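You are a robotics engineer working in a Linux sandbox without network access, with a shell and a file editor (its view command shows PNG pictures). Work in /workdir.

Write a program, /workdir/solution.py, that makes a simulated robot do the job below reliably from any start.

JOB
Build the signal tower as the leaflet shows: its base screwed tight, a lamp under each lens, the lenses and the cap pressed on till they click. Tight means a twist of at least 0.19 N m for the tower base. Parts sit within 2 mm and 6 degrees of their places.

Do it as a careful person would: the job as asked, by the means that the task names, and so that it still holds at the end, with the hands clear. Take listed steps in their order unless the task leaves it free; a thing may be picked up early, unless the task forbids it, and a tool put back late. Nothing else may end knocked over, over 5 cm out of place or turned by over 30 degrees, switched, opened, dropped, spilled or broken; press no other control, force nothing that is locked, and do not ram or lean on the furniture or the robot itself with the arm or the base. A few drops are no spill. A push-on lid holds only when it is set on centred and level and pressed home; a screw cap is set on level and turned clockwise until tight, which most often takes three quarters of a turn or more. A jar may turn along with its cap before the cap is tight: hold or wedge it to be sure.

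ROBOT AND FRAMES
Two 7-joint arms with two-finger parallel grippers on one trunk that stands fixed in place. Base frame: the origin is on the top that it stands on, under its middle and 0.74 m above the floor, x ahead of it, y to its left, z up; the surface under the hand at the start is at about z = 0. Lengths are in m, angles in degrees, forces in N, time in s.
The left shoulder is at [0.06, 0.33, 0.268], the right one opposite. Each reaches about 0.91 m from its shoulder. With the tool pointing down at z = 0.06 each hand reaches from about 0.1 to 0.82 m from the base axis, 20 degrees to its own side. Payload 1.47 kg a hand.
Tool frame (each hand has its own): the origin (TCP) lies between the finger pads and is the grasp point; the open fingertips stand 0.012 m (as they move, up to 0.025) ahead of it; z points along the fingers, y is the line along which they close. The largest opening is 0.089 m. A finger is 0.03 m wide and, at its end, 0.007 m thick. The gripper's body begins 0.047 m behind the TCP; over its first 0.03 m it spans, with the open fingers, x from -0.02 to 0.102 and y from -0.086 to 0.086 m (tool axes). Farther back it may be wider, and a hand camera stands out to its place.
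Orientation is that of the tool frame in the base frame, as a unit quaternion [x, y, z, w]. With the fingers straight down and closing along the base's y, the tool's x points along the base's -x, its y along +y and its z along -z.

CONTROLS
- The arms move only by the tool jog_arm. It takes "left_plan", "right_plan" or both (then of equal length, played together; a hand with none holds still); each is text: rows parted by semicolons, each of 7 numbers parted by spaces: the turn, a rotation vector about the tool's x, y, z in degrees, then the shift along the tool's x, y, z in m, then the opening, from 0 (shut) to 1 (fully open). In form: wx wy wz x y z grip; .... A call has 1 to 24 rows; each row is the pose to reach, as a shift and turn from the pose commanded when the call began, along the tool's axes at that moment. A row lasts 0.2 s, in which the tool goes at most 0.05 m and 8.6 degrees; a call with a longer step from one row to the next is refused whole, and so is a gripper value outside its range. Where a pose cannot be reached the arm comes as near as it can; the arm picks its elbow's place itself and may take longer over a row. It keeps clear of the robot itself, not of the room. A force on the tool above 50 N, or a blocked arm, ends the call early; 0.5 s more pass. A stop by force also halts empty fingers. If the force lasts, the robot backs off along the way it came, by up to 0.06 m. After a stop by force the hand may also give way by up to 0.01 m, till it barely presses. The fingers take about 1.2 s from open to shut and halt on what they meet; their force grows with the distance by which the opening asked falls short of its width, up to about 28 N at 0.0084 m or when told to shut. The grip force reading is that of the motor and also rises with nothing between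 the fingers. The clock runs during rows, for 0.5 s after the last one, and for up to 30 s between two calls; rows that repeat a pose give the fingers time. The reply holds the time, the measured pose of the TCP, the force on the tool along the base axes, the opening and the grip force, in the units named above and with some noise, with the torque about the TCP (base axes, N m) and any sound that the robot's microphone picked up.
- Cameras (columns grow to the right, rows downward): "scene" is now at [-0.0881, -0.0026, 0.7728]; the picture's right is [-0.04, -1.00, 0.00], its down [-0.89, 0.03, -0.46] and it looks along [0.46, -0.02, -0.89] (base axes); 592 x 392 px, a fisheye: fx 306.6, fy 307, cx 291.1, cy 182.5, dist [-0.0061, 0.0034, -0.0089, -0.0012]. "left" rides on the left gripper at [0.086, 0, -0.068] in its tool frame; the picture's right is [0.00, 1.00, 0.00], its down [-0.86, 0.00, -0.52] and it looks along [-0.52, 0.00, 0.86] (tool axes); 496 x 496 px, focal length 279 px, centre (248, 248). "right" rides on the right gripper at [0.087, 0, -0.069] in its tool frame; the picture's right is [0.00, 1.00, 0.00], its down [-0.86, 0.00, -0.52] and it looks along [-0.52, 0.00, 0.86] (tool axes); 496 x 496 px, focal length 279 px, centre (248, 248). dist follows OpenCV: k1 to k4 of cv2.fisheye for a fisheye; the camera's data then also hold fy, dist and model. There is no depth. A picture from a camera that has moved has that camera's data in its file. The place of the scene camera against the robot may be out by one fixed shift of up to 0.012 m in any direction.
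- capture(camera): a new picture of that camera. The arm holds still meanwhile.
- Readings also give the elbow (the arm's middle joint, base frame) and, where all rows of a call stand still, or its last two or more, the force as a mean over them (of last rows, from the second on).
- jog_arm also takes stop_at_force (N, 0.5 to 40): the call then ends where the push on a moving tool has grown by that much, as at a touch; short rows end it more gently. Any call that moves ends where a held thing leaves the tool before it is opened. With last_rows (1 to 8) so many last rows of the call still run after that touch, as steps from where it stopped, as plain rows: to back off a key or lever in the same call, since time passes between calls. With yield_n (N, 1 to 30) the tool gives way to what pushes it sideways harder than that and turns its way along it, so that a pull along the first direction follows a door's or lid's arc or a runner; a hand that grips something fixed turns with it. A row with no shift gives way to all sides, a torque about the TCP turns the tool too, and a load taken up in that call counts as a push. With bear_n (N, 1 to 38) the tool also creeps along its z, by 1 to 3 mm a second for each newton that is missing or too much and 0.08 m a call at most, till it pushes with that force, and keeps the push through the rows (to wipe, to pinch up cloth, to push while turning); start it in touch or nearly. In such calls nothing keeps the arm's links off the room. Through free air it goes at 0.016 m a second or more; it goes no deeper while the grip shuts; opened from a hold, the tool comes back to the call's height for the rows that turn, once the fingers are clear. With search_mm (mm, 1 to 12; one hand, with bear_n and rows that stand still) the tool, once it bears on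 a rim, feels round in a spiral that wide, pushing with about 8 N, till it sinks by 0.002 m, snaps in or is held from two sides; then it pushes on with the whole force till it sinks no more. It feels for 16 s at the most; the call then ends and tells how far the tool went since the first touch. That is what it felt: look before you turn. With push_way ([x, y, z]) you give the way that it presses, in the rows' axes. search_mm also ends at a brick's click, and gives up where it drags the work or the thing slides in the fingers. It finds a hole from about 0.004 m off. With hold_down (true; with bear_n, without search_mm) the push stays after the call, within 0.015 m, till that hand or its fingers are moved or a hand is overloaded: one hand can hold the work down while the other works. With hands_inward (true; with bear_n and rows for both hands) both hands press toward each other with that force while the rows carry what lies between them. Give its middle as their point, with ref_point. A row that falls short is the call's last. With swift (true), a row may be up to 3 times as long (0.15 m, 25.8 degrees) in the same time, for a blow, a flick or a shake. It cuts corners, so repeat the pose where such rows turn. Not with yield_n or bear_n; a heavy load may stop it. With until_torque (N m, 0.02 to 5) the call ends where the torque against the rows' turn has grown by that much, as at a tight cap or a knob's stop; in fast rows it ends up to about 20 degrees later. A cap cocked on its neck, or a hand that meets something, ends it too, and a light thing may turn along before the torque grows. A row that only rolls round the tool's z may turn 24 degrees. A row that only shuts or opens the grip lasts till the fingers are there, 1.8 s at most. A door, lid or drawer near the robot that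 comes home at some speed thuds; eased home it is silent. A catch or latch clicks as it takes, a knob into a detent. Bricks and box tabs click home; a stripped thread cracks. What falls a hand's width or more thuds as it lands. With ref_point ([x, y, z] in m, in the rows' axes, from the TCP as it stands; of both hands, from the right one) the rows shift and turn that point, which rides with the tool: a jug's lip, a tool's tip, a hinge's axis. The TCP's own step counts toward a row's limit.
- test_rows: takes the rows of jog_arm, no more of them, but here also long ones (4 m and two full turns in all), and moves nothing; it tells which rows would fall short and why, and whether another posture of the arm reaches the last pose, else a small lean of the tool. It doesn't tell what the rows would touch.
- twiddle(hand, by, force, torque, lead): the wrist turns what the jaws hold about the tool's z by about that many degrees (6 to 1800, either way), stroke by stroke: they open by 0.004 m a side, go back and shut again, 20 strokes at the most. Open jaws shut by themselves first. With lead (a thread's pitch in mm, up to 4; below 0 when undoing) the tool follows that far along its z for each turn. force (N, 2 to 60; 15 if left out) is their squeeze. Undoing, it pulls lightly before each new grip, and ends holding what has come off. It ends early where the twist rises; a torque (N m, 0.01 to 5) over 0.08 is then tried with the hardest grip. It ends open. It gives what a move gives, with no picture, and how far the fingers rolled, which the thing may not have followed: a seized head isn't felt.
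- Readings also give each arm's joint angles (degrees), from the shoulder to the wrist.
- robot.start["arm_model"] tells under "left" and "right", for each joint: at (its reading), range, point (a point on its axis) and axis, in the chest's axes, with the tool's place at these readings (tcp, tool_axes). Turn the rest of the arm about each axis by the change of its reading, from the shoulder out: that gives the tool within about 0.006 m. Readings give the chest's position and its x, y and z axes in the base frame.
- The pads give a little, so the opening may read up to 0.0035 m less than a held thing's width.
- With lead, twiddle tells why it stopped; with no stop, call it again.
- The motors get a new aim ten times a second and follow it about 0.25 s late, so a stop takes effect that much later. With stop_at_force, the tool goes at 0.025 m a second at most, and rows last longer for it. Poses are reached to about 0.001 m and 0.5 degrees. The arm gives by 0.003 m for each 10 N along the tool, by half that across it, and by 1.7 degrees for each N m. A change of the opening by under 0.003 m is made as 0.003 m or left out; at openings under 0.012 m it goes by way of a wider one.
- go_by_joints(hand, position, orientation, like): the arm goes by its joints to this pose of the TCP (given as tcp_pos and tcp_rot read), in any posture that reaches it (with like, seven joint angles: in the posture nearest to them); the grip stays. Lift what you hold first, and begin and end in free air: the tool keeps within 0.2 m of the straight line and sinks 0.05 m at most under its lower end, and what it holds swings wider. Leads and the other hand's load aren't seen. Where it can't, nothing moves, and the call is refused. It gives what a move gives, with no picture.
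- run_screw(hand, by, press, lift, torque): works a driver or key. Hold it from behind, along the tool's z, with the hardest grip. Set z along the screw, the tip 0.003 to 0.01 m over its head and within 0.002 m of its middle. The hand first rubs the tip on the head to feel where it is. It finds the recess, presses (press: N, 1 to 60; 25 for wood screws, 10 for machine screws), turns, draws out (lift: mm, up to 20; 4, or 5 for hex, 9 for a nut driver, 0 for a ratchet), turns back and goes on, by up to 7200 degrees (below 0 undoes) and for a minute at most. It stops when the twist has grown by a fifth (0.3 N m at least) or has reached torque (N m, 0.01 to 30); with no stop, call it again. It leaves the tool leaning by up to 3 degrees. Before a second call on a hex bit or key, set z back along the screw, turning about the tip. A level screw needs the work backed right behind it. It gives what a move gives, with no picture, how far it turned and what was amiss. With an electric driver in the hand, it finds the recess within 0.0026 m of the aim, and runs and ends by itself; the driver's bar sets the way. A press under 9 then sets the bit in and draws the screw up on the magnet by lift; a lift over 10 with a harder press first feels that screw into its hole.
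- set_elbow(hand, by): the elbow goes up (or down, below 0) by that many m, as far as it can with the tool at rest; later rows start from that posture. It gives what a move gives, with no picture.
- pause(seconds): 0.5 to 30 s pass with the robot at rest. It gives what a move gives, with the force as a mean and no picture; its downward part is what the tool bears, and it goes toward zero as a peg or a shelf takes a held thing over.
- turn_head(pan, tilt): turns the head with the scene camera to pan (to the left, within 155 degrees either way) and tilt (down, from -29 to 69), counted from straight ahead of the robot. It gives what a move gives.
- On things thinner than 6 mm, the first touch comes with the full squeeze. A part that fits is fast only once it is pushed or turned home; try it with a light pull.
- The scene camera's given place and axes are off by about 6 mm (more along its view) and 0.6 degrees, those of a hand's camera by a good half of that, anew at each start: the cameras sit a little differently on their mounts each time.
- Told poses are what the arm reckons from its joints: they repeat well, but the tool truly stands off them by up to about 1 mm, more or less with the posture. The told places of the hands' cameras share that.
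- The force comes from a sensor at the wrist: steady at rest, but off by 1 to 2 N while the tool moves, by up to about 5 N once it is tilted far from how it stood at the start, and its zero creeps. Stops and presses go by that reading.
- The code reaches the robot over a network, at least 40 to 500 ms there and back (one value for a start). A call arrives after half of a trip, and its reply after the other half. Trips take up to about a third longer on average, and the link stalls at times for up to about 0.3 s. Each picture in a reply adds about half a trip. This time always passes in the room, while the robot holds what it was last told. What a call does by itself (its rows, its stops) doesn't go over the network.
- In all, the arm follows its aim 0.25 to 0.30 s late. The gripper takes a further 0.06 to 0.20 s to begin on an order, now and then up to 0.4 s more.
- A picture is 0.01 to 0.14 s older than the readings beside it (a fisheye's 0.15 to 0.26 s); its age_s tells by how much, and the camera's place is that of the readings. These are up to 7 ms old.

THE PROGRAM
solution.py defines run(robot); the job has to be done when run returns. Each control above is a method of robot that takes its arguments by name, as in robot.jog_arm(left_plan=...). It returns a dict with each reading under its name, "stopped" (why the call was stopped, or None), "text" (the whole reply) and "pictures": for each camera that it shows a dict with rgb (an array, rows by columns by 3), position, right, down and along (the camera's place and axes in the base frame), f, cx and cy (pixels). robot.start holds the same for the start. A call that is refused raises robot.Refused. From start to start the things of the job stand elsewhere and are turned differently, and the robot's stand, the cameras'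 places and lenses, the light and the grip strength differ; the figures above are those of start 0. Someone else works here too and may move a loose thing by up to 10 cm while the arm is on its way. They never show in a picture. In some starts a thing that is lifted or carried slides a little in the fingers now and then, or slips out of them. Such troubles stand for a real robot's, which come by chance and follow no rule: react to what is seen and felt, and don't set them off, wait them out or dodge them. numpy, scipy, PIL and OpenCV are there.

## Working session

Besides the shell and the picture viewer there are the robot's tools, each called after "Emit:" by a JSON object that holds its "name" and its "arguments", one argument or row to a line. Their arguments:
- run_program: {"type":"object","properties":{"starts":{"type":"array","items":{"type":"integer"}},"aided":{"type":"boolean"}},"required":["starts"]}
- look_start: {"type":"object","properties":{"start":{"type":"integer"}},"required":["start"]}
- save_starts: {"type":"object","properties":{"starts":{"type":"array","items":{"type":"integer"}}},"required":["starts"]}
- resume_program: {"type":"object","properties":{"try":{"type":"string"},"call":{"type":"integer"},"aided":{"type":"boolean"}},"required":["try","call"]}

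Start 0 reads:
time_s: 0.0
left_tcp_pos: [0.4512, 0.1031, 0.2755]
left_tcp_rot: [0.0, 1.0, 0.0, 0.0]
left_ft_force: [0.0, 0.0, 0.0]
left_wrist_torque: [0.0, 0.0, 0.0]
left_finger_gap: 0.0888
left_gripper_force: 0.0
left_joint angles: [25.8, -4.9, 4.2, 114.5, 0.4, 70.3, -150.2]
left_elbow: [0.0829, 0.3152, 0.564]
right_tcp_pos: [0.4251, -0.1833, 0.2816]
right_tcp_rot: [0.0, 1.0, 0.0, 0.0]
right_ft_force: [0.0, 0.0, 0.0]
right_wrist_torque: [0.0, 0.0, 0.0]
right_finger_gap: 0.0888
right_gripper_force: 0.1
right_joint angles: [81.6, -27.5, -49.8, 124.0, -21.4, 75.6, -139.2]
right_elbow: [0.0841, -0.44, 0.5439]
chest position: [0.0001, -0.0001, 0.268]
chest axes: [[1.0, 0.0004, 0.0], [-0.0004, 1.0, 0.0], [0.0, 0.0, 1.0]]
head pan, tilt: [-2.0, 62.5]
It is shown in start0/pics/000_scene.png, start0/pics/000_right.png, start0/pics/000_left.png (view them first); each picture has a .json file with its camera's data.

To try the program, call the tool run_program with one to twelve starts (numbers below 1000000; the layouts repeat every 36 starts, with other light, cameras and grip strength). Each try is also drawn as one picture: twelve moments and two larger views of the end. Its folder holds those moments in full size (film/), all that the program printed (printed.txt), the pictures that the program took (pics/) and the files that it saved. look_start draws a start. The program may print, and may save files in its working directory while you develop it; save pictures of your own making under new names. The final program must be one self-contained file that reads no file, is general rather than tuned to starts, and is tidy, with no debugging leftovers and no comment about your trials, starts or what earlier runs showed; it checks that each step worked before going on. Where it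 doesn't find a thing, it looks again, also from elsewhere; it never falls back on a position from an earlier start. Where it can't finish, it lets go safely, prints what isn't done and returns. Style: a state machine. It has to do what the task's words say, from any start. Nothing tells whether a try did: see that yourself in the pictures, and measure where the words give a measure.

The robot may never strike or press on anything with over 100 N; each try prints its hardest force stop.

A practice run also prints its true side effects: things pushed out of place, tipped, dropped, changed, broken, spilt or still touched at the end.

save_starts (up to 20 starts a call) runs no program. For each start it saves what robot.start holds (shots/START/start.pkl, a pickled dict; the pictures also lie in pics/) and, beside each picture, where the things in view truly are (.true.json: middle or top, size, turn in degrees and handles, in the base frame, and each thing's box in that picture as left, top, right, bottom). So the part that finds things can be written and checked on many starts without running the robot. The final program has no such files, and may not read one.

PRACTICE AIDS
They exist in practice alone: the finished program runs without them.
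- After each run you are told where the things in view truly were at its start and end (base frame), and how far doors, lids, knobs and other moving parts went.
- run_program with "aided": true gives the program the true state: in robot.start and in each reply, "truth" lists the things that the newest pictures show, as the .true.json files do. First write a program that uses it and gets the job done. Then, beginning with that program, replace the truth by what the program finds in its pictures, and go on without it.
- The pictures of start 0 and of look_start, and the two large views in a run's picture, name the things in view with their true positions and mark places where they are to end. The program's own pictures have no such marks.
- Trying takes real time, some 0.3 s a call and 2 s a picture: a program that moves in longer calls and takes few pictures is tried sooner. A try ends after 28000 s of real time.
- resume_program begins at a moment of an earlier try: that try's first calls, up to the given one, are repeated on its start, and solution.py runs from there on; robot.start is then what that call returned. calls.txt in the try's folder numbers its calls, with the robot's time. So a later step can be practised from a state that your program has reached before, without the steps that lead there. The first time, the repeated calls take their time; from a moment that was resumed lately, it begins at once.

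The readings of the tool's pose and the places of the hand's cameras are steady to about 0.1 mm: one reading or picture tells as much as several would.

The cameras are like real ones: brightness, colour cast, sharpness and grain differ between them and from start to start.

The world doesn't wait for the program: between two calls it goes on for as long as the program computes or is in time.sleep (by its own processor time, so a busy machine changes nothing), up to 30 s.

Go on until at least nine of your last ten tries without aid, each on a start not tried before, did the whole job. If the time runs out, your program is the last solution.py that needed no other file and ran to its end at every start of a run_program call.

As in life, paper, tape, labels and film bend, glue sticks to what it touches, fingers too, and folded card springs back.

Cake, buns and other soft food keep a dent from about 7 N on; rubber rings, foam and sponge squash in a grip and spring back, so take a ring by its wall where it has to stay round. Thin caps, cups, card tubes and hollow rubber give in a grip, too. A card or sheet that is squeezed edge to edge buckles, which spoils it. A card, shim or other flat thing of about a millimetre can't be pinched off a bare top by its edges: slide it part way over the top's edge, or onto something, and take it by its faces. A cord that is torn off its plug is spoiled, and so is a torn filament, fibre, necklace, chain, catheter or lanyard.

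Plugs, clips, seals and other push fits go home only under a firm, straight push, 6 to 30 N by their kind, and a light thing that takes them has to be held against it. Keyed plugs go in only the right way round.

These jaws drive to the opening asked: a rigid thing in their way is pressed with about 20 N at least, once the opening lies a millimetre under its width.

```bash
cd /workdir; ls -laR . | head -50; cat start0/pics/*.json; nproc; free -g; python3 -c "import cv2, scipy, numpy; print(cv2.__version__, scipy.__version__, numpy.__version__)"; pip list 2>/dev/null
```

```text
.:
total 16
drwxr-xr-x  4 agent agent 4096 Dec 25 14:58 .
drwxr-xr-x 22 root  root  4096 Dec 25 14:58 ..
drwxr-xr-x  2 agent agent 4096 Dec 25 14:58 pics
drwxr-xr-x  3 agent agent 4096 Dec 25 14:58 start0

./pics:
total 8
drwxr-xr-x 2 agent agent 4096 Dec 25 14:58 .
drwxr-xr-x 4 agent agent 4096 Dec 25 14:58 ..

./start0:
total 12
drwxr-xr-x 3 agent agent 4096 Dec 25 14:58 .
drwxr-xr-x 4 agent agent 4096 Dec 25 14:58 ..
drwxr-xr-x 2 agent agent 4096 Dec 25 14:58 pics

./start0/pics:
total 1076
drwxr-xr-x 2 agent agent   4096 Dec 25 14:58 .
drwxr-xr-x 3 agent agent   4096 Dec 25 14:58 ..
-rw-r--r-- 1 agent agent    195 Jan  1  1970 000_left.json
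-rw-r--r-- 1 agent agent 353081 Jan  1  1970 000_left.png
-rw-r--r-- 1 agent agent    194 Jan  1  1970 000_right.json
-rw-r--r-- 1 agent agent 376046 Jan  1  1970 000_right.png
-rw-r--r-- 1 agent agent    278 Jan  1  1970 000_scene.json
-rw-r--r-- 1 agent agent 344336 Jan  1  1970 000_scene.png
{"position": [0.3654, 0.102, 0.3426], "right": [-0.0014, 1.0, -0.0007], "down": [0.8565, 0.0016, 0.5162], "along": [0.5162, 0.0002, -0.8565], "f": 279.3, "cx": 248.0, "cy": 248.0, "age_s": 0.109}{"position": [0.3392, -0.1829, 0.3508], "right": [-0.0014, 1.0, -0.0008], "down": [0.8564, 0.0017, 0.5164], "along": [0.5164, 0.0, -0.8564], "f": 279.3, "cx": 248.0, "cy": 248.0, "age_s": 0.095}{"position": [-0.0881, -0.0026, 0.7728], "right": [-0.0354, -0.9994, 0.0], "down": [-0.8866, 0.0314, -0.4614], "along": [0.4611, -0.0163, -0.8872], "f": 306.6, "cx": 291.1, "cy": 182.5, "fy": 307.0, "dist": [-0.0061, 0.0034, -0.0089, -0.0012], "model": "fisheye", "age_s": 0.17}2
               total        used        free      shared  buff/cache   available
Mem:               3           0           3           0           0           3
Swap:              0           0           0
4.12.0 1.16.1 2.3.5
```

View /workdir/start0/pics/000_scene.png

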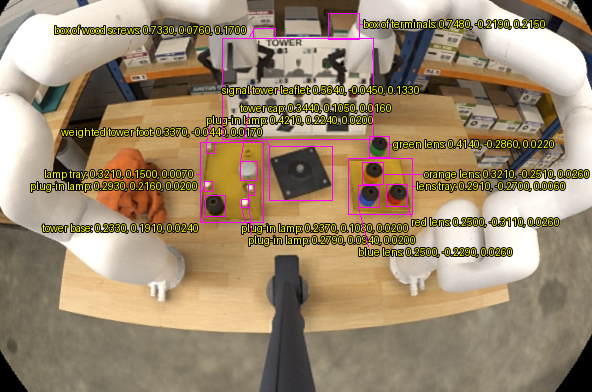

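View /workdir/start0/pics/000_right.png

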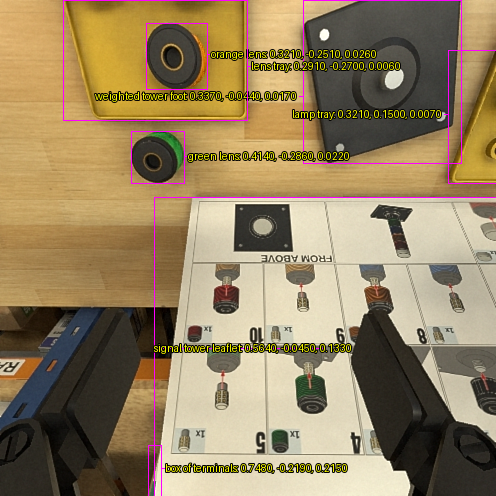

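View /workdir/start0/pics/000_left.png

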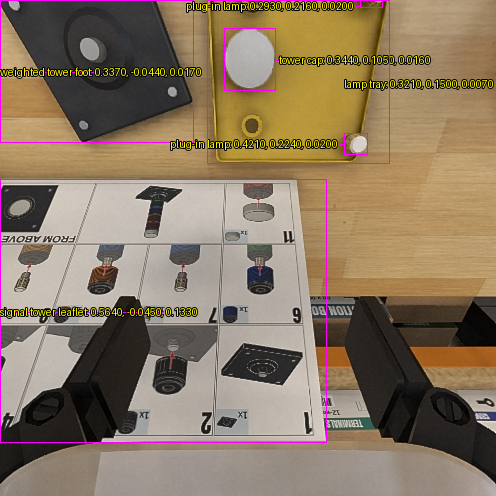

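Emit:
{"name": "save_starts", "arguments": {
  "starts": [0,1,2,3,4,5,6,7,8,9,10,11,12,13,14,15,16,17,18,19]
}}

```text
shots/0: start.pkl, pics/000_scene.true.json, pics/000_right.true.json, pics/000_left.true.json
shots/1: start.pkl, pics/000_scene.true.json, pics/000_right.true.json, pics/000_left.true.json
shots/2: start.pkl, pics/000_scene.true.json, pics/000_right.true.json, pics/000_left.true.json
shots/3: start.pkl, pics/000_scene.true.json, pics/000_right.true.json, pics/000_left.true.json
shots/4: start.pkl, pics/000_scene.true.json, pics/000_right.true.json, pics/000_left.true.json
shots/5: start.pkl, pics/000_scene.true.json, pics/000_right.true.json, pics/000_left.true.json
shots/6: start.pkl, pics/000_scene.true.json, pics/000_right.true.json, pics/000_left.true.json
shots/7: start.pkl, pics/000_scene.true.json, pics/000_right.true.json, pics/000_left.true.json
shots/8: start.pkl, pics/000_scene.true.json, pics/000_right.true.json, pics/000_left.true.json
shots/9: start.pkl, pics/000_scene.true.json, pics/000_right.true.json, pics/000_left.true.json
shots/10: start.pkl, pics/000_scene.true.json, pics/000_right.true.json, pics/000_left.true.json
shots/11: start.pkl, pics/000_scene.true.json, pics/000_right.true.json, pics/000_left.true.json
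shots/12: start.pkl, pics/000_scene.true.json, pics/000_right.true.json, pics/000_left.true.json
shots/13: start.pkl, pics/000_scene.true.json, pics/000_right.true.json, pics/000_left.true.json
shots/14: start.pkl, pics/000_scene.true.json, pics/000_right.true.json, pics/000_left.true.json
shots/15: start.pkl, pics/000_scene.true.json, pics/000_right.true.json, pics/000_left.true.json
shots/16: start.pkl, pics/000_scene.true.json, pics/000_right.true.json, pics/000_left.true.json
shots/17: start.pkl, pics/000_scene.true.json, pics/000_right.true.json, pics/000_left.true.json
shots/18: start.pkl, pics/000_scene.true.json, pics/000_right.true.json, pics/000_left.true.json
shots/19: start.pkl, pics/000_scene.true.json, pics/000_right.true.json, pics/000_left.true.json
```

Emit:
{"name": "save_starts", "arguments": {
  "starts": [20,21,22,23,24,25,26,27,28,29,30,31,32,33,34,35]
}}

```text
shots/20: start.pkl, pics/000_scene.true.json, pics/000_right.true.json, pics/000_left.true.json
shots/21: start.pkl, pics/000_scene.true.json, pics/000_right.true.json, pics/000_left.true.json
shots/22: start.pkl, pics/000_scene.true.json, pics/000_right.true.json, pics/000_left.true.json
shots/23: start.pkl, pics/000_scene.true.json, pics/000_right.true.json, pics/000_left.true.json
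shots/24: start.pkl, pics/000_scene.true.json, pics/000_right.true.json, pics/000_left.true.json
shots/25: start.pkl, pics/000_scene.true.json, pics/000_right.true.json, pics/000_left.true.json
shots/26: start.pkl, pics/000_scene.true.json, pics/000_right.true.json, pics/000_left.true.json
shots/27: start.pkl, pics/000_scene.true.json, pics/000_right.true.json, pics/000_left.true.json
shots/28: start.pkl, pics/000_scene.true.json, pics/000_right.true.json, pics/000_left.true.json
shots/29: start.pkl, pics/000_scene.true.json, pics/000_right.true.json, pics/000_left.true.json
shots/30: start.pkl, pics/000_scene.true.json, pics/000_right.true.json, pics/000_left.true.json
shots/31: start.pkl, pics/000_scene.true.json, pics/000_right.true.json, pics/000_left.true.json
shots/32: start.pkl, pics/000_scene.true.json, pics/000_right.true.json, pics/000_left.true.json
shots/33: start.pkl, pics/000_scene.true.json, pics/000_right.true.json, pics/000_left.true.json
shots/34: start.pkl, pics/000_scene.true.json, pics/000_right.true.json, pics/000_left.true.json
shots/35: start.pkl, pics/000_scene.true.json, pics/000_right.true.json, pics/000_left.true.json
```

```bash
cd /workdir; ls -R shots/0; cat shots/0/pics/000_scene.true.json; echo; python3 -c "
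import pickle
s=pickle.load(open('shots/0/start.pkl','rb'))
for k,v in s.items():
    if k=='pictures':
        for c,p in v.items():
            print(c,{a:(b if a!='rgb' else b.shape) for a,b in p.items()})
    else: print(k,repr(v))
"
```

```text
shots/0:
pics
start.pkl

shots/0/pics:
000_left.json
000_left.png
000_left.true.json
000_right.json
000_right.png
000_right.true.json
000_scene.json
000_scene.png
000_scene.true.json
{"time_s": 0.0, "things": [{"name": "weighted tower foot", "centre": [0.337, -0.044, 0.017], "size": [0.14, 0.14, 0.034], "yaw": -162.0, "tilt": 0, "foot_top_z": [0.0, 0.034], "box": [269, 146, 332, 200]}, {"name": "plug-in lamp", "centre": [0.237, 0.108, 0.02], "size": [0.018, 0.018, 0.032], "yaw": -90.0, "tilt": 0, "foot_top_z": [0.004, 0.036], "box": [241, 199, 249, 207]}, {"name": "plug-in lamp", "centre": [0.279, 0.094, 0.02], "size": [0.018, 0.018, 0.032], "yaw": -110.0, "tilt": 0, "foot_top_z": [0.004, 0.036], "box": [248, 184, 254, 195]}, {"name": "plug-in lamp", "centre": [0.421, 0.224, 0.02], "size": [0.018, 0.018, 0.032], "yaw": 151.0, "tilt": 0, "foot_top_z": [0.004, 0.036], "box": [206, 142, 214, 153]}, {"name": "plug-in lamp", "centre": [0.293, 0.216, 0.02], "size": [0.018, 0.018, 0.032], "yaw": 57.0, "tilt": 0, "foot_top_z": [0.004, 0.036], "box": [204, 181, 212, 191]}, {"name": "tower base", "centre": [0.233, 0.191, 0.024], "size": [0.05, 0.05, 0.04], "yaw": -155.0, "tilt": 0, "foot_top_z": [0.004, 0.044], "box": [205, 195, 225, 216]}, {"name": "green lens", "centre": [0.414, -0.286, 0.022], "size": [0.05, 0.05, 0.044], "yaw": 57.0, "tilt": 0, "foot_top_z": [0.0, 0.044], "box": [369, 136, 389, 157]}, {"name": "blue lens", "centre": [0.25, -0.229, 0.026], "size": [0.05, 0.05, 0.044], "yaw": 90.0, "tilt": 0, "foot_top_z": [0.004, 0.048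], "box": [358, 185, 379, 207]}, {"name": "orange lens", "centre": [0.321, -0.251, 0.026], "size": [0.05, 0.05, 0.044], "yaw": 10.0, "tilt": 0, "foot_top_z": [0.004, 0.048], "box": [362, 162, 383, 184]}, {"name": "red lens", "centre": [0.25, -0.311, 0.026], "size": [0.05, 0.05, 0.044], "yaw": 90.0, "tilt": 0, "foot_top_z": [0.004, 0.048], "box": [386, 184, 407, 206]}, {"name": "tower cap", "centre": [0.344, 0.105, 0.016], "size": [0.05, 0.05, 0.02], "yaw": -103.0, "tilt": 0, "foot_top_z": [0.006, 0.026], "box": [240, 161, 257, 180]}, {"name": "signal tower leaflet", "centre": [0.564, -0.045, 0.133], "size": [0.42, 0.193, 0.265], "yaw": -90.0, "tilt": 0, "foot_top_z": [0.0, 0.265], "box": [222, 38, 373, 139]}, {"name": "box of wood screws", "centre": [0.733, 0.076, 0.17], "size": [0.1, 0.07, 0.06], "yaw": -91.0, "tilt": 0, "foot_top_z": [0.14, 0.2], "box": [253, 28, 275, 38]}, {"name": "lamp tray", "centre": [0.321, 0.15, 0.007], "size": [0.17, 0.25, 0.013], "yaw": -90.0, "tilt": 0, "foot_top_z": [0.0, 0.013], "box": [200, 142, 263, 222]}, {"name": "lens tray", "centre": [0.291, -0.27, 0.006], "size": [0.17, 0.17, 0.011], "yaw": -90.0, "tilt": 0, "foot_top_z": [0.0, 0.011], "box": [348, 158, 412, 214]}, {"name": "box of terminals", "centre": [0.748, -0.219, 0.215], "size": [0.13, 0.1, 0.05], "yaw": -90.0, "tilt": 0, "foot_top_z": [0.19, 0.24], "box": [328, 13, 359, 39]}]}
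stopped None
text 'time_s: 0.0\nleft_tcp_pos: [0.4512, 0.1031, 0.2755]\nleft_tcp_rot: [0.0, 1.0, 0.0, 0.0]\nleft_ft_force: [0.0, 0.0, 0.0]\nleft_wrist_torque: [0.0, 0.0, 0.0]\nleft_finger_gap: 0.0888\nleft_gripper_force: 0.0\nleft_joint angles: [25.8, -4.9, 4.2, 114.5, 0.4, 70.3, -150.2]\nleft_elbow: [0.0829, 0.3152, 0.564]\nright_tcp_pos: [0.4251, -0.1833, 0.2816]\nright_tcp_rot: [0.0, 1.0, 0.0, 0.0]\nright_ft_force: [0.0, 0.0, 0.0]\nright_wrist_torque: [0.0, 0.0, 0.0]\nright_finger_gap: 0.0888\nright_gripper_force: 0.1\nright_joint angles: [81.6, -27.5, -49.8, 124.0, -21.4, 75.6, -139.2]\nright_elbow: [0.0841, -0.44, 0.5439]\nchest position: [0.0001, -0.0001, 0.268]\nchest axes: [[1.0, 0.0004, 0.0], [-0.0004, 1.0, 0.0], [0.0, 0.0, 1.0]]\nhead pan, tilt: [-2.0, 62.5]'
time_s 0.0
left_tcp_pos [0.4512, 0.1031, 0.2755]
left_tcp_rot [0.0, 1.0, 0.0, 0.0]
left_ft_force [0.0, 0.0, 0.0]
left_wrist_torque [0.0, 0.0, 0.0]
left_finger_gap 0.0888
left_gripper_force 0.0
left_joint angles [25.8, -4.9, 4.2, 114.5, 0.4, 70.3, -150.2]
left_elbow [0.0829, 0.3152, 0.564]
right_tcp_pos [0.4251, -0.1833, 0.2816]
right_tcp_rot [0.0, 1.0, 0.0, 0.0]
right_ft_force [0.0, 0.0, 0.0]
right_wrist_torque [0.0, 0.0, 0.0]
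right_finger_gap 0.0888
right_gripper_force 0.1
right_joint angles [81.6, -27.5, -49.8, 124.0, -21.4, 75.6, -139.2]
right_elbow [0.0841, -0.44, 0.5439]
chest position [0.0001, -0.0001, 0.268]
chest axes [[1.0, 0.0004, 0.0], [-0.0004, 1.0, 0.0], [0.0, 0.0, 1.0]]
head pan, tilt [-2.0, 62.5]
scene {'position': array([-0.0881, -0.0026,  0.7728]), 'right': array([-0.0354, -0.9994,  0.    ]), 'down': array([-0.8866,  0.0314, -0.4614]), 'along': array([ 0.4611, -0.0163, -0.8872]), 'f': 306.6, 'cx': 291.1, 'cy': 182.5, 'fy': 307.0, 'dist': array([-0.0061,  0.0034, -0.0089, -0.0012]), 'model': 'fisheye', 'age_s': 0.17, 'rgb': (392, 592, 3)}
right {'position': array([ 0.3392, -0.1829,  0.3508]), 'right': array([-1.4e-03,  1.0e+00, -8.0e-04]), 'down': array([0.8564, 0.0017, 0.5164]), 'along': array([ 0.5164,  0.    , -0.8564]), 'f': 279.3, 'cx': 248.0, 'cy': 248.0, 'age_s': 0.095, 'rgb': (496, 496, 3)}
left {'position': array([0.3654, 0.102 , 0.3426]), 'right': array([-1.4e-03,  1.0e+00, -7.0e-04]), 'down': array([0.8565, 0.0016, 0.5162]), 'along': array([ 5.162e-01,  2.000e-04, -8.565e-01]), 'f': 279.3, 'cx': 248.0, 'cy': 248.0, 'age_s': 0.109, 'rgb': (496, 496, 3)}
arm_model {'left': {'at': [25.79, -4.85, 4.18, 114.48, 0.37, 70.35, -150.16], 'range': [[-175.0, 175.0], [-116.0, 118.0], [-175.0, 175.0], [-3.0, 181.0], [-175.0, 175.0], [-95.0, 178.0], [-175.0, 175.0]], 'point': [[0.06, 0.33, 0.0], [0.06, 0.33, 0.0], [0.0377, 0.3408, 0.292], [0.083, 0.3146, 0.2964], [0.3852, 0.1408, 0.2543], [0.3852, 0.1408, 0.2543], [0.4511, 0.103, 0.1573]], 'axis': [[0.0, 0.0, -1.0], [0.435, 0.9004, 0.0], [0.0762, -0.0368, -0.9964], [0.4992, 0.8664, 0.0062], [-0.8171, 0.4684, 0.3361], [0.4974, 0.8675, 0.0001], [-0.0002, 0.0, 1.0]], 'slides': [False, False, False, False, False, False, False], 'tcp':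 [0.4512, 0.103, 0.0075], 'tool_axes': [[-1.0, -0.0003, -0.0002], [-0.0003, 1.0, 0.0], [0.0002, 0.0, -1.0]]}, 'right': {'at': [81.58, -27.52, -49.76, 124.01, -21.39, 75.6, -139.23], 'range': [[-175.0, 175.0], [-116.0, 118.0], [-175.0, 175.0], [-3.0, 181.0], [-175.0, 175.0], [-95.0, 178.0], [-175.0, 175.0]], 'point': [[0.06, -0.33, 0.0], [0.06, -0.33, 0.0], [0.0402, -0.4639, 0.2599], [0.0842, -0.44, 0.2756], [0.3674, -0.2329, 0.2603], [0.3674, -0.2329, 0.2603], [0.425, -0.1833, 0.1633]], 'axis': [[0.0, 0.0, 1.0], [-0.9892, 0.1464, 0.0], [-0.0676, -0.4571, 0.8869], [-0.5399, 0.7643, 0.3527], [0.7333, 0.6328, -0.2487], [-0.6534, 0.757, -0.0006], [0.0004, -0.0004, -1.0]], 'slides': [False, False, False, False, False, False, False], 'tcp': [0.4251, -0.1834, 0.0135], 'tool_axes': [[-1.0, -0.0004, -0.0004], [-0.0004, 1.0, -0.0004], [0.0004, -0.0004, -1.0]]}}
```

```bash
cd /workdir; mkdir -p tmp; cat > tmp/mont.py <<'E'
import sys, pickle, numpy as np, cv2
def mont(ims, cols, path, scale=1):
    h=max(i.shape[0] for i in ims); w=max(i.shape[1] for i in ims)
    rows=(len(ims)+cols-1)//cols
    M=np.zeros((rows*h,cols*w,3),np.uint8)
    for k,i in enumerate(ims):
        M[k//cols*h:k//cols*h+i.shape[0],k%cols*w:k%cols*w+i.shape[1]]=i
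    if scale!=1: M=cv2.resize(M,None,fx=scale,fy=scale,interpolation=cv2.INTER_CUBIC)
    cv2.imwrite(path,M[...,::-1])
E
python3 -c "
import sys; sys.path.insert(0,'tmp')
from mont import *
for b in range(3):
    ims=[]
    for s in range(b*12,b*12+12):
        im=pickle.load(open(f'shots/{s}/start.pkl','rb'))['pictures']['scene']['rgb'].copy()
        cv2.putText(im,str(s),(10,30),0,1,(255,0,0),2)
        ims.append(im)
    mont(ims,3,f'tmp/sc{b}.png')
"
python3 -c "
import json
for s in range(36):
    T={}
    for c in ['scene','left','right']:
        for t in json.load(open(f'/workdir/shots/{s}/pics/000_{c}.true.json'))['things']:
            T[(t['name'],tuple(t['centre']))]=t
    print('==',s)
    for k,t in T.items():
        if s<6 or 'lens' in k[0] and 'tray' not in k[0] or 'lamp' in k[0]: print('  ',t['name'],t['centre'],t['size'],t['yaw'],t['tilt'])
" | head -230
```

```text
== 0
   weighted tower foot [0.337, -0.044, 0.017] [0.14, 0.14, 0.034] -162.0 0
   plug-in lamp [0.237, 0.108, 0.02] [0.018, 0.018, 0.032] -90.0 0
   plug-in lamp [0.279, 0.094, 0.02] [0.018, 0.018, 0.032] -110.0 0
   plug-in lamp [0.421, 0.224, 0.02] [0.018, 0.018, 0.032] 151.0 0
   plug-in lamp [0.293, 0.216, 0.02] [0.018, 0.018, 0.032] 57.0 0
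   tower base [0.233, 0.191, 0.024] [0.05, 0.05, 0.04] -155.0 0
   green lens [0.414, -0.286, 0.022] [0.05, 0.05, 0.044] 57.0 0
   blue lens [0.25, -0.229, 0.026] [0.05, 0.05, 0.044] 90.0 0
   orange lens [0.321, -0.251, 0.026] [0.05, 0.05, 0.044] 10.0 0
   red lens [0.25, -0.311, 0.026] [0.05, 0.05, 0.044] 90.0 0
   tower cap [0.344, 0.105, 0.016] [0.05, 0.05, 0.02] -103.0 0
   signal tower leaflet [0.564, -0.045, 0.133] [0.42, 0.193, 0.265] -90.0 0
   box of wood screws [0.733, 0.076, 0.17] [0.1, 0.07, 0.06] -91.0 0
   lamp tray [0.321, 0.15, 0.007] [0.17, 0.25, 0.013] -90.0 0
   lens tray [0.291, -0.27, 0.006] [0.17, 0.17, 0.011] -90.0 0
   box of terminals [0.748, -0.219, 0.215] [0.13, 0.1, 0.05] -90.0 0
== 1
   weighted tower foot [0.222, -0.068, 0.017] [0.14, 0.14, 0.034] 62.0 0
   plug-in lamp [0.208, 0.115, 0.02] [0.018, 0.018, 0.032] -90.0 0
   plug-in lamp [0.349, 0.108, 0.02] [0.018, 0.018, 0.032] -90.0 0
   plug-in lamp [0.405, 0.108, 0.02] [0.018, 0.018, 0.032] -90.0 0
   tower base [0.242, 0.175, 0.024] [0.05, 0.05, 0.04] 7.0 0
   green lens [0.332, -0.311, 0.026] [0.05, 0.05, 0.044] 90.0 0
   blue lens [0.25, -0.229, 0.026] [0.05, 0.05, 0.044] 90.0 0
   orange lens [0.431, -0.339, 0.022] [0.05, 0.05, 0.044] -156.0 0
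   red lens [0.25, -0.311, 0.026] [0.05, 0.05, 0.044] 90.0 0
   tower cap [0.423, 0.265, 0.01] [0.05, 0.05, 0.02] -104.0 0
   signal tower leaflet [0.561, -0.06, 0.133] [0.42, 0.193, 0.265] -90.0 0
   lamp tray [0.321, 0.15, 0.007] [0.17, 0.25, 0.013] -90.0 0
   box of wood screws [0.733, 0.076, 0.17] [0.1, 0.07, 0.06] -91.0 0
   box of terminals [0.748, -0.219, 0.215] [0.13, 0.1, 0.05] -90.0 0
   lens tray [0.291, -0.27, 0.006] [0.17, 0.17, 0.011] -90.0 0
   box of terminals [0.748, -0.217, 0.165] [0.13, 0.1, 0.05] -91.0 0
== 2
   weighted tower foot [0.317, 0.037, 0.017] [0.14, 0.14, 0.034] 64.0 0
   plug-in lamp [0.322, 0.384, 0.009] [0.018, 0.018, 0.032] -10.0 90
   plug-in lamp [0.254, 0.198, 0.02] [0.018, 0.018, 0.032] -149.0 0
   plug-in lamp [0.372, 0.362, 0.016] [0.018, 0.018, 0.032] 43.0 0
   plug-in lamp [0.405, 0.208, 0.02] [0.018, 0.018, 0.032] -90.0 0
   tower base [0.254, 0.265, 0.024] [0.05, 0.05, 0.04] -101.0 0
   green lens [0.344, -0.201, 0.026] [0.05, 0.05, 0.044] 107.0 0
   blue lens [0.428, -0.234, 0.022] [0.05, 0.05, 0.044] 136.0 0
   orange lens [0.256, -0.217, 0.026] [0.05, 0.05, 0.044] -4.0 0
   red lens [0.248, -0.123, 0.026] [0.05, 0.05, 0.044] 111.0 0
   tower cap [0.387, 0.294, 0.014] [0.05, 0.05, 0.02] -159.0 0
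   lamp tray [0.321, 0.25, 0.007] [0.17, 0.25, 0.013] -90.0 0
   signal tower leaflet [0.56, 0.074, 0.133] [0.42, 0.193, 0.265] -90.0 0
   box of terminals [0.748, -0.119, 0.215] [0.13, 0.1, 0.05] -90.0 0
   lens tray [0.291, -0.17, 0.006] [0.17, 0.17, 0.011] -90.0 0
   box of terminals [0.748, -0.117, 0.165] [0.13, 0.1, 0.05] -91.0 0
== 3
   weighted tower foot [0.25, -0.013, 0.017] [0.14, 0.14, 0.034] -98.0 0
   plug-in lamp [0.383, 0.198, 0.02] [0.018, 0.018, 0.032] -52.0 0
   plug-in lamp [0.385, 0.243, 0.02] [0.018, 0.018, 0.032] -101.0 0
   plug-in lamp [0.26, 0.18, 0.02] [0.018, 0.018, 0.032] 47.0 0
   plug-in lamp [0.377, 0.297, 0.016] [0.018, 0.018, 0.032] 133.0 0
   tower base [0.266, 0.236, 0.024] [0.05, 0.05, 0.04] 90.0 0
   green lens [0.43, -0.251, 0.022] [0.05, 0.05, 0.044] 86.0 0
   blue lens [0.25, -0.179, 0.026] [0.05, 0.05, 0.044] 90.0 0
   orange lens [0.343, -0.265, 0.026] [0.05, 0.05, 0.044] 163.0 0
   red lens [0.25, -0.261, 0.026] [0.05, 0.05, 0.044] 90.0 0
   tower cap [0.306, 0.311, 0.01] [0.05, 0.05, 0.02] 174.0 0
   signal tower leaflet [0.569, -0.073, 0.133] [0.42, 0.193, 0.265] -90.0 0
   lamp tray [0.321, 0.2, 0.007] [0.17, 0.25, 0.013] -90.0 0
   lens tray [0.291, -0.22, 0.006] [0.17, 0.17, 0.011] -90.0 0
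   box of terminals [0.748, -0.169, 0.215] [0.13, 0.1, 0.05] -90.0 0
   box of crimp lugs [0.738, -0.015, 0.2] [0.11, 0.08, 0.04] -91.0 0
== 4
   weighted tower foot [0.217, 0.001, 0.017] [0.14, 0.14, 0.034] 51.0 0
   plug-in lamp [0.369, 0.177, 0.02] [0.018, 0.018, 0.032] 76.0 0
   plug-in lamp [0.206, 0.147, 0.02] [0.018, 0.018, 0.032] -12.0 0
   plug-in lamp [0.353, 0.313, 0.016] [0.018, 0.018, 0.032] 146.0 0
   plug-in lamp [0.413, 0.334, 0.009] [0.018, 0.018, 0.032] -1.0 90
   tower base [0.166, 0.235, 0.02] [0.05, 0.05, 0.04] 0.0 0
   green lens [0.332, -0.261, 0.026] [0.05, 0.05, 0.044] 90.0 0
   blue lens [0.25, -0.179, 0.026] [0.05, 0.05, 0.044] 90.0 0
   orange lens [0.332, -0.179, 0.026] [0.05, 0.05, 0.044] 90.0 0
   red lens [0.25, -0.261, 0.026] [0.05, 0.05, 0.044] 90.0 0
   tower cap [0.408, 0.235, 0.014] [0.05, 0.05, 0.02] 175.0 0
   signal tower leaflet [0.558, 0.02, 0.133] [0.42, 0.193, 0.265] -90.0 0
   lens tray [0.291, -0.22, 0.006] [0.17, 0.17, 0.011] -90.0 0
   lamp tray [0.321, 0.2, 0.007] [0.17, 0.25, 0.013] -90.0 0
   box of crimp lugs [0.738, -0.015, 0.2] [0.11, 0.08, 0.04] -91.0 0
   box of terminals [0.748, -0.169, 0.215] [0.13, 0.1, 0.05] -90.0 0
== 5
   weighted tower foot [0.343, -0.016, 0.017] [0.14, 0.14, 0.034] 141.0 0
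   plug-in lamp [0.209, 0.161, 0.02] [0.018, 0.018, 0.032] 123.0 0
   plug-in lamp [0.364, 0.227, 0.02] [0.018, 0.018, 0.032] -35.0 0
   plug-in lamp [0.426, 0.261, 0.02] [0.018, 0.018, 0.032] 178.0 0
   plug-in lamp [0.405, 0.158, 0.02] [0.018, 0.018, 0.032] -90.0 0
   tower base [0.238, 0.249, 0.024] [0.05, 0.05, 0.04] -65.0 0
   green lens [0.332, -0.261, 0.026] [0.05, 0.05, 0.044] 90.0 0
   blue lens [0.243, -0.196, 0.026] [0.05, 0.05, 0.044] 0.0 0
   orange lens [0.483, -0.275, 0.022] [0.05, 0.05, 0.044] 103.0 0
   red lens [0.235, -0.267, 0.026] [0.05, 0.05, 0.044] -26.0 0
   tower cap [0.405, 0.311, 0.01] [0.05, 0.05, 0.02] 96.0 0
   signal tower leaflet [0.57, 0.011, 0.133] [0.42, 0.193, 0.265] -90.0 0
   lamp tray [0.321, 0.2, 0.007] [0.17, 0.25, 0.013] -90.0 0
   box of wood screws [0.733, 0.126, 0.17] [0.1, 0.07, 0.06] -91.0 0
   lens tray [0.291, -0.22, 0.006] [0.17, 0.17, 0.011] -90.0 0
   box of terminals [0.748, 0.265, 0.165] [0.13, 0.1, 0.05] -89.0 0
== 6
   plug-in lamp [0.232, 0.204, 0.02] [0.018, 0.018, 0.032] 89.0 0
   plug-in lamp [0.319, 0.17, 0.02] [0.018, 0.018, 0.032] 115.0 0
   plug-in lamp [0.36, 0.31, 0.016] [0.018, 0.018, 0.032] -82.0 0
   plug-in lamp [0.343, 0.232, 0.02] [0.018, 0.018, 0.032] -123.0 0
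   green lens [0.415, -0.221, 0.022] [0.05, 0.05, 0.044] -160.0 0
   blue lens [0.25, -0.179, 0.026] [0.05, 0.05, 0.044] 90.0 0
   orange lens [0.332, -0.179, 0.026] [0.05, 0.05, 0.044] 90.0 0
   red lens [0.291, -0.254, 0.026] [0.05, 0.05, 0.044] -29.0 0
   lamp tray [0.321, 0.2, 0.007] [0.17, 0.25, 0.013] -90.0 0
== 7
   plug-in lamp [0.254, 0.188, 0.02] [0.018, 0.018, 0.032] -93.0 0
   plug-in lamp [0.308, 0.177, 0.02] [0.018, 0.018, 0.032] -37.0 0
   plug-in lamp [0.407, 0.292, 0.016] [0.018, 0.018, 0.032] 98.0 0
   plug-in lamp [0.415, 0.233, 0.02] [0.018, 0.018, 0.032] -111.0 0
   green lens [0.431, -0.286, 0.022] [0.05, 0.05, 0.044] -83.0 0
   blue lens [0.25, -0.179, 0.026] [0.05, 0.05, 0.044] 90.0 0
   orange lens [0.332, -0.179, 0.026] [0.05, 0.05, 0.044] 90.0 0
   red lens [0.25, -0.261, 0.026] [0.05, 0.05, 0.044] 90.0 0
   lamp tray [0.321, 0.2, 0.007] [0.17, 0.25, 0.013] -90.0 0
== 8
   plug-in lamp [0.327, 0.303, 0.02] [0.018, 0.018, 0.032] 143.0 0
   plug-in lamp [0.247, 0.274, 0.02] [0.018, 0.018, 0.032] -30.0 0
   plug-in lamp [0.303, 0.349, 0.02] [0.018, 0.018, 0.032] 96.0 0
   plug-in lamp [0.33, 0.413, 0.016] [0.018, 0.018, 0.032] 42.0 0
   green lens [0.332, -0.161, 0.026] [0.05, 0.05, 0.044] 90.0 0
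   blue lens [0.415, -0.175, 0.022] [0.05, 0.05, 0.044] -99.0 0
   orange lens [0.332, -0.079, 0.026] [0.05, 0.05, 0.044] 90.0 0
   red lens [0.256, -0.127, 0.026] [0.05, 0.05, 0.044] -103.0 0
== 9
   plug-in lamp [0.316, 0.314, 0.016] [0.018, 0.018, 0.032] 110.0 0
   plug-in lamp [0.231, 0.187, 0.02] [0.018, 0.018, 0.032] 35.0 0
   plug-in lamp [0.368, 0.175, 0.02] [0.018, 0.018, 0.032] 8.0 0
   plug-in lamp [0.286, 0.21, 0.02] [0.018, 0.018, 0.032] 80.0 0
   green lens [0.326, -0.235, 0.026] [0.05, 0.05, 0.044] 3.0 0
   blue lens [0.25, -0.179, 0.026] [0.05, 0.05, 0.044] 90.0 0
   orange lens [0.408, -0.186, 0.022] [0.05, 0.05, 0.044] -37.0 0
   red lens [0.25, -0.261, 0.026] [0.05, 0.05, 0.044] 90.0 0
   lamp tray [0.321, 0.2, 0.007] [0.17, 0.25, 0.013] -90.0 0
== 10
   plug-in lamp [0.187, 0.208, 0.02] [0.018, 0.018, 0.032] -90.0 0
   plug-in lamp [0.243, 0.208, 0.02] [0.018, 0.018, 0.032] -90.0 0
   plug-in lamp [0.281, 0.214, 0.02] [0.018, 0.018, 0.032] 41.0 0
   plug-in lamp [0.323, 0.238, 0.02] [0.018, 0.018, 0.032] -178.0 0
   green lens [0.19, -0.221, 0.026] [0.05, 0.05, 0.044] 163.0 0
   blue lens [0.2, -0.129, 0.026] [0.05, 0.05, 0.044] 90.0 0
   orange lens [0.366, -0.167, 0.022] [0.05, 0.05, 0.044] 66.0 0
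   red lens [0.29, -0.125, 0.026] [0.05, 0.05, 0.044] 167.0 0
== 11
   plug-in lamp [0.342, 0.219, 0.02] [0.018, 0.018, 0.032] 75.0 0
   plug-in lamp [0.328, 0.182, 0.02] [0.018, 0.018, 0.032] 103.0 0
   plug-in lamp [0.421, 0.226, 0.02] [0.018, 0.018, 0.032] -41.0 0
   green lens [0.333, -0.283, 0.026] [0.05, 0.05, 0.044] 91.0 0
   blue lens [0.235, -0.216, 0.026] [0.05, 0.05, 0.044] -22.0 0
   orange lens [0.332, -0.201, 0.026] [0.05, 0.05, 0.044] 91.0 0
   red lens [0.414, -0.218, 0.022] [0.05, 0.05, 0.044] 152.0 0
   lamp tray [0.321, 0.2, 0.007] [0.17, 0.25, 0.013] -90.0 0
== 12
   plug-in lamp [0.248, 0.084, 0.02] [0.018, 0.018, 0.032] -96.0 0
   plug-in lamp [0.313, 0.058, 0.02] [0.018, 0.018, 0.032] -179.0 0
   plug-in lamp [0.317, 0.156, 0.02] [0.018, 0.018, 0.032] -165.0 0
   plug-in lamp [0.429, 0.076, 0.02] [0.018, 0.018, 0.032] -96.0 0
   green lens [0.317, -0.31, 0.026] [0.05, 0.05, 0.044] -84.0 0
   blue lens [0.242, -0.284, 0.026] [0.05, 0.05, 0.044] -22.0 0
   orange lens [0.405, -0.309, 0.022] [0.05, 0.05, 0.044] 44.0 0
   red lens [0.25, -0.361, 0.026] [0.05, 0.05, 0.044] 90.0 0
   lamp tray [0.321, 0.1, 0.007] [0.17, 0.25, 0.013] -90.0 0
== 13
   plug-in lamp [0.209, 0.239, 0.02] [0.018, 0.018, 0.032] -155.0 0
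   plug-in lamp [0.277, 0.36, 0.016] [0.018, 0.018, 0.032] -103.0 0
   plug-in lamp [0.256, 0.217, 0.02] [0.018, 0.018, 0.032] -119.0 0
   plug-in lamp [0.254, 0.291, 0.02] [0.018, 0.018, 0.032] 59.0 0
   green lens [0.355, -0.158, 0.022] [0.05, 0.05, 0.044] -141.0 0
   blue lens [0.195, -0.139, 0.026] [0.05, 0.05, 0.044] -161.0 0
   orange lens [0.282, -0.129, 0.026] [0.05, 0.05, 0.044] 90.0 0
   red lens [0.2, -0.211, 0.026] [0.05, 0.05, 0.044] 90.0 0
== 14
   plug-in lamp [0.397, 0.309, 0.016] [0.018, 0.018, 0.032] -47.0 0
   plug-in lamp [0.425, 0.223, 0.02] [0.018, 0.018, 0.032] 143.0 0
   plug-in lamp [0.294, 0.219, 0.02] [0.018, 0.018, 0.032] 64.0 0
   plug-in lamp [0.319, 0.157, 0.02] [0.018, 0.018, 0.032] -64.0 0
   green lens [0.332, -0.261, 0.026] [0.05, 0.05, 0.044] 90.0 0
   blue lens [0.25, -0.179, 0.026] [0.05, 0.05, 0.044] 90.0 0
   orange lens [0.332, -0.179, 0.026] [0.05, 0.05, 0.044] 90.0 0
   red lens [0.412, -0.208, 0.022] [0.05, 0.05, 0.044] -147.0 0
   lamp tray [0.321, 0.2, 0.007] [0.17, 0.25, 0.013] -90.0 0
== 15
   plug-in lamp [0.418, 0.205, 0.02] [0.018, 0.018, 0.032] -163.0 0
   plug-in lamp [0.335, 0.172, 0.02] [0.018, 0.018, 0.032] -94.0 0
   plug-in lamp [0.297, 0.313, 0.016] [0.018, 0.018, 0.032] 84.0 0
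   plug-in lamp [0.405, 0.158, 0.02] [0.018, 0.018, 0.032] -90.0 0
   green lens [0.33, -0.25, 0.026] [0.05, 0.05, 0.044] 89.0 0
   blue lens [0.235, -0.266, 0.026] [0.05, 0.05, 0.044] 90.0 0
   orange lens [0.405, -0.181, 0.022] [0.05, 0.05, 0.044] -91.0 0
   red lens [0.419, -0.252, 0.022] [0.05, 0.05, 0.044] -158.0 0
   lamp tray [0.321, 0.2, 0.007] [0.17, 0.25, 0.013] -90.0 0
== 16
   plug-in lamp [0.258, 0.16, 0.02] [0.018, 0.018, 0.032] 173.0 0
   plug-in lamp [0.425, 0.201, 0.02] [0.018, 0.018, 0.032] -80.0 0
   plug-in lamp [0.428, 0.168, 0.02] [0.018, 0.018, 0.032] 11.0 0
   plug-in lamp [0.412, 0.238, 0.02] [0.018, 0.018, 0.032] 32.0 0
   green lens [0.42, -0.277, 0.022] [0.05, 0.05, 0.044] 129.0 0
   blue lens [0.25, -0.179, 0.026] [0.05, 0.05, 0.044] 90.0 0
   orange lens [0.332, -0.179, 0.026] [0.05, 0.05, 0.044] 90.0 0
   red lens [0.25, -0.261, 0.026] [0.05, 0.05, 0.044] 90.0 0
   lamp tray [0.321, 0.2, 0.007] [0.17, 0.25, 0.013] -90.0 0
== 17
   plug-in lamp [0.237, 0.058, 0.02] [0.018, 0.018, 0.032] -90.0 0
   plug-in lamp [0.293, 0.058, 0.02] [0.018, 0.018, 0.032] -90.0 0
   plug-in lamp [0.327, 0.071, 0.02] [0.018, 0.018, 0.032] 13.0 0
   plug-in lamp [0.405, 0.058, 0.02] [0.018, 0.018, 0.032] -90.0 0
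   green lens [0.332, -0.361, 0.026] [0.05, 0.05, 0.044] 90.0 0
   blue lens [0.25, -0.279, 0.026] [0.05, 0.05, 0.044] 90.0 0
   orange lens [0.417, -0.324, 0.022] [0.05, 0.05, 0.044] 22.0 0
   red lens [0.25, -0.361, 0.026] [0.05, 0.05, 0.044] 90.0 0
   lamp tray [0.321, 0.1, 0.007] [0.17, 0.25, 0.013] -90.0 0
== 18
   plug-in lamp [0.332, 0.311, 0.016] [0.018, 0.018, 0.032] -44.0 0
   plug-in lamp [0.412, 0.237, 0.02] [0.018, 0.018, 0.032] 76.0 0
   plug-in lamp [0.349, 0.158, 0.02] [0.018, 0.018, 0.032] -90.0 0
   plug-in lamp [0.418, 0.315, 0.016] [0.018, 0.018, 0.032] -22.0 0
   green lens [0.261, -0.269, 0.026] [0.05, 0.05, 0.044] 110.0 0
   blue lens [0.25, -0.179, 0.026] [0.05, 0.05, 0.044] 90.0 0
   orange lens [0.332, -0.179, 0.026] [0.05, 0.05, 0.044] 90.0 0
   red lens [0.43, -0.286, 0.022] [0.05, 0.05, 0.044] -114.0 0
   lamp tray [0.321, 0.2, 0.007] [0.17, 0.25, 0.013] -90.0 0
== 19
   plug-in lamp [0.431, 0.257, 0.02] [0.018, 0.018, 0.032] 22.0 0Exception ignored on flushing sys.stdout:
BrokenPipeError: [Errno 32] Broken pipe
```

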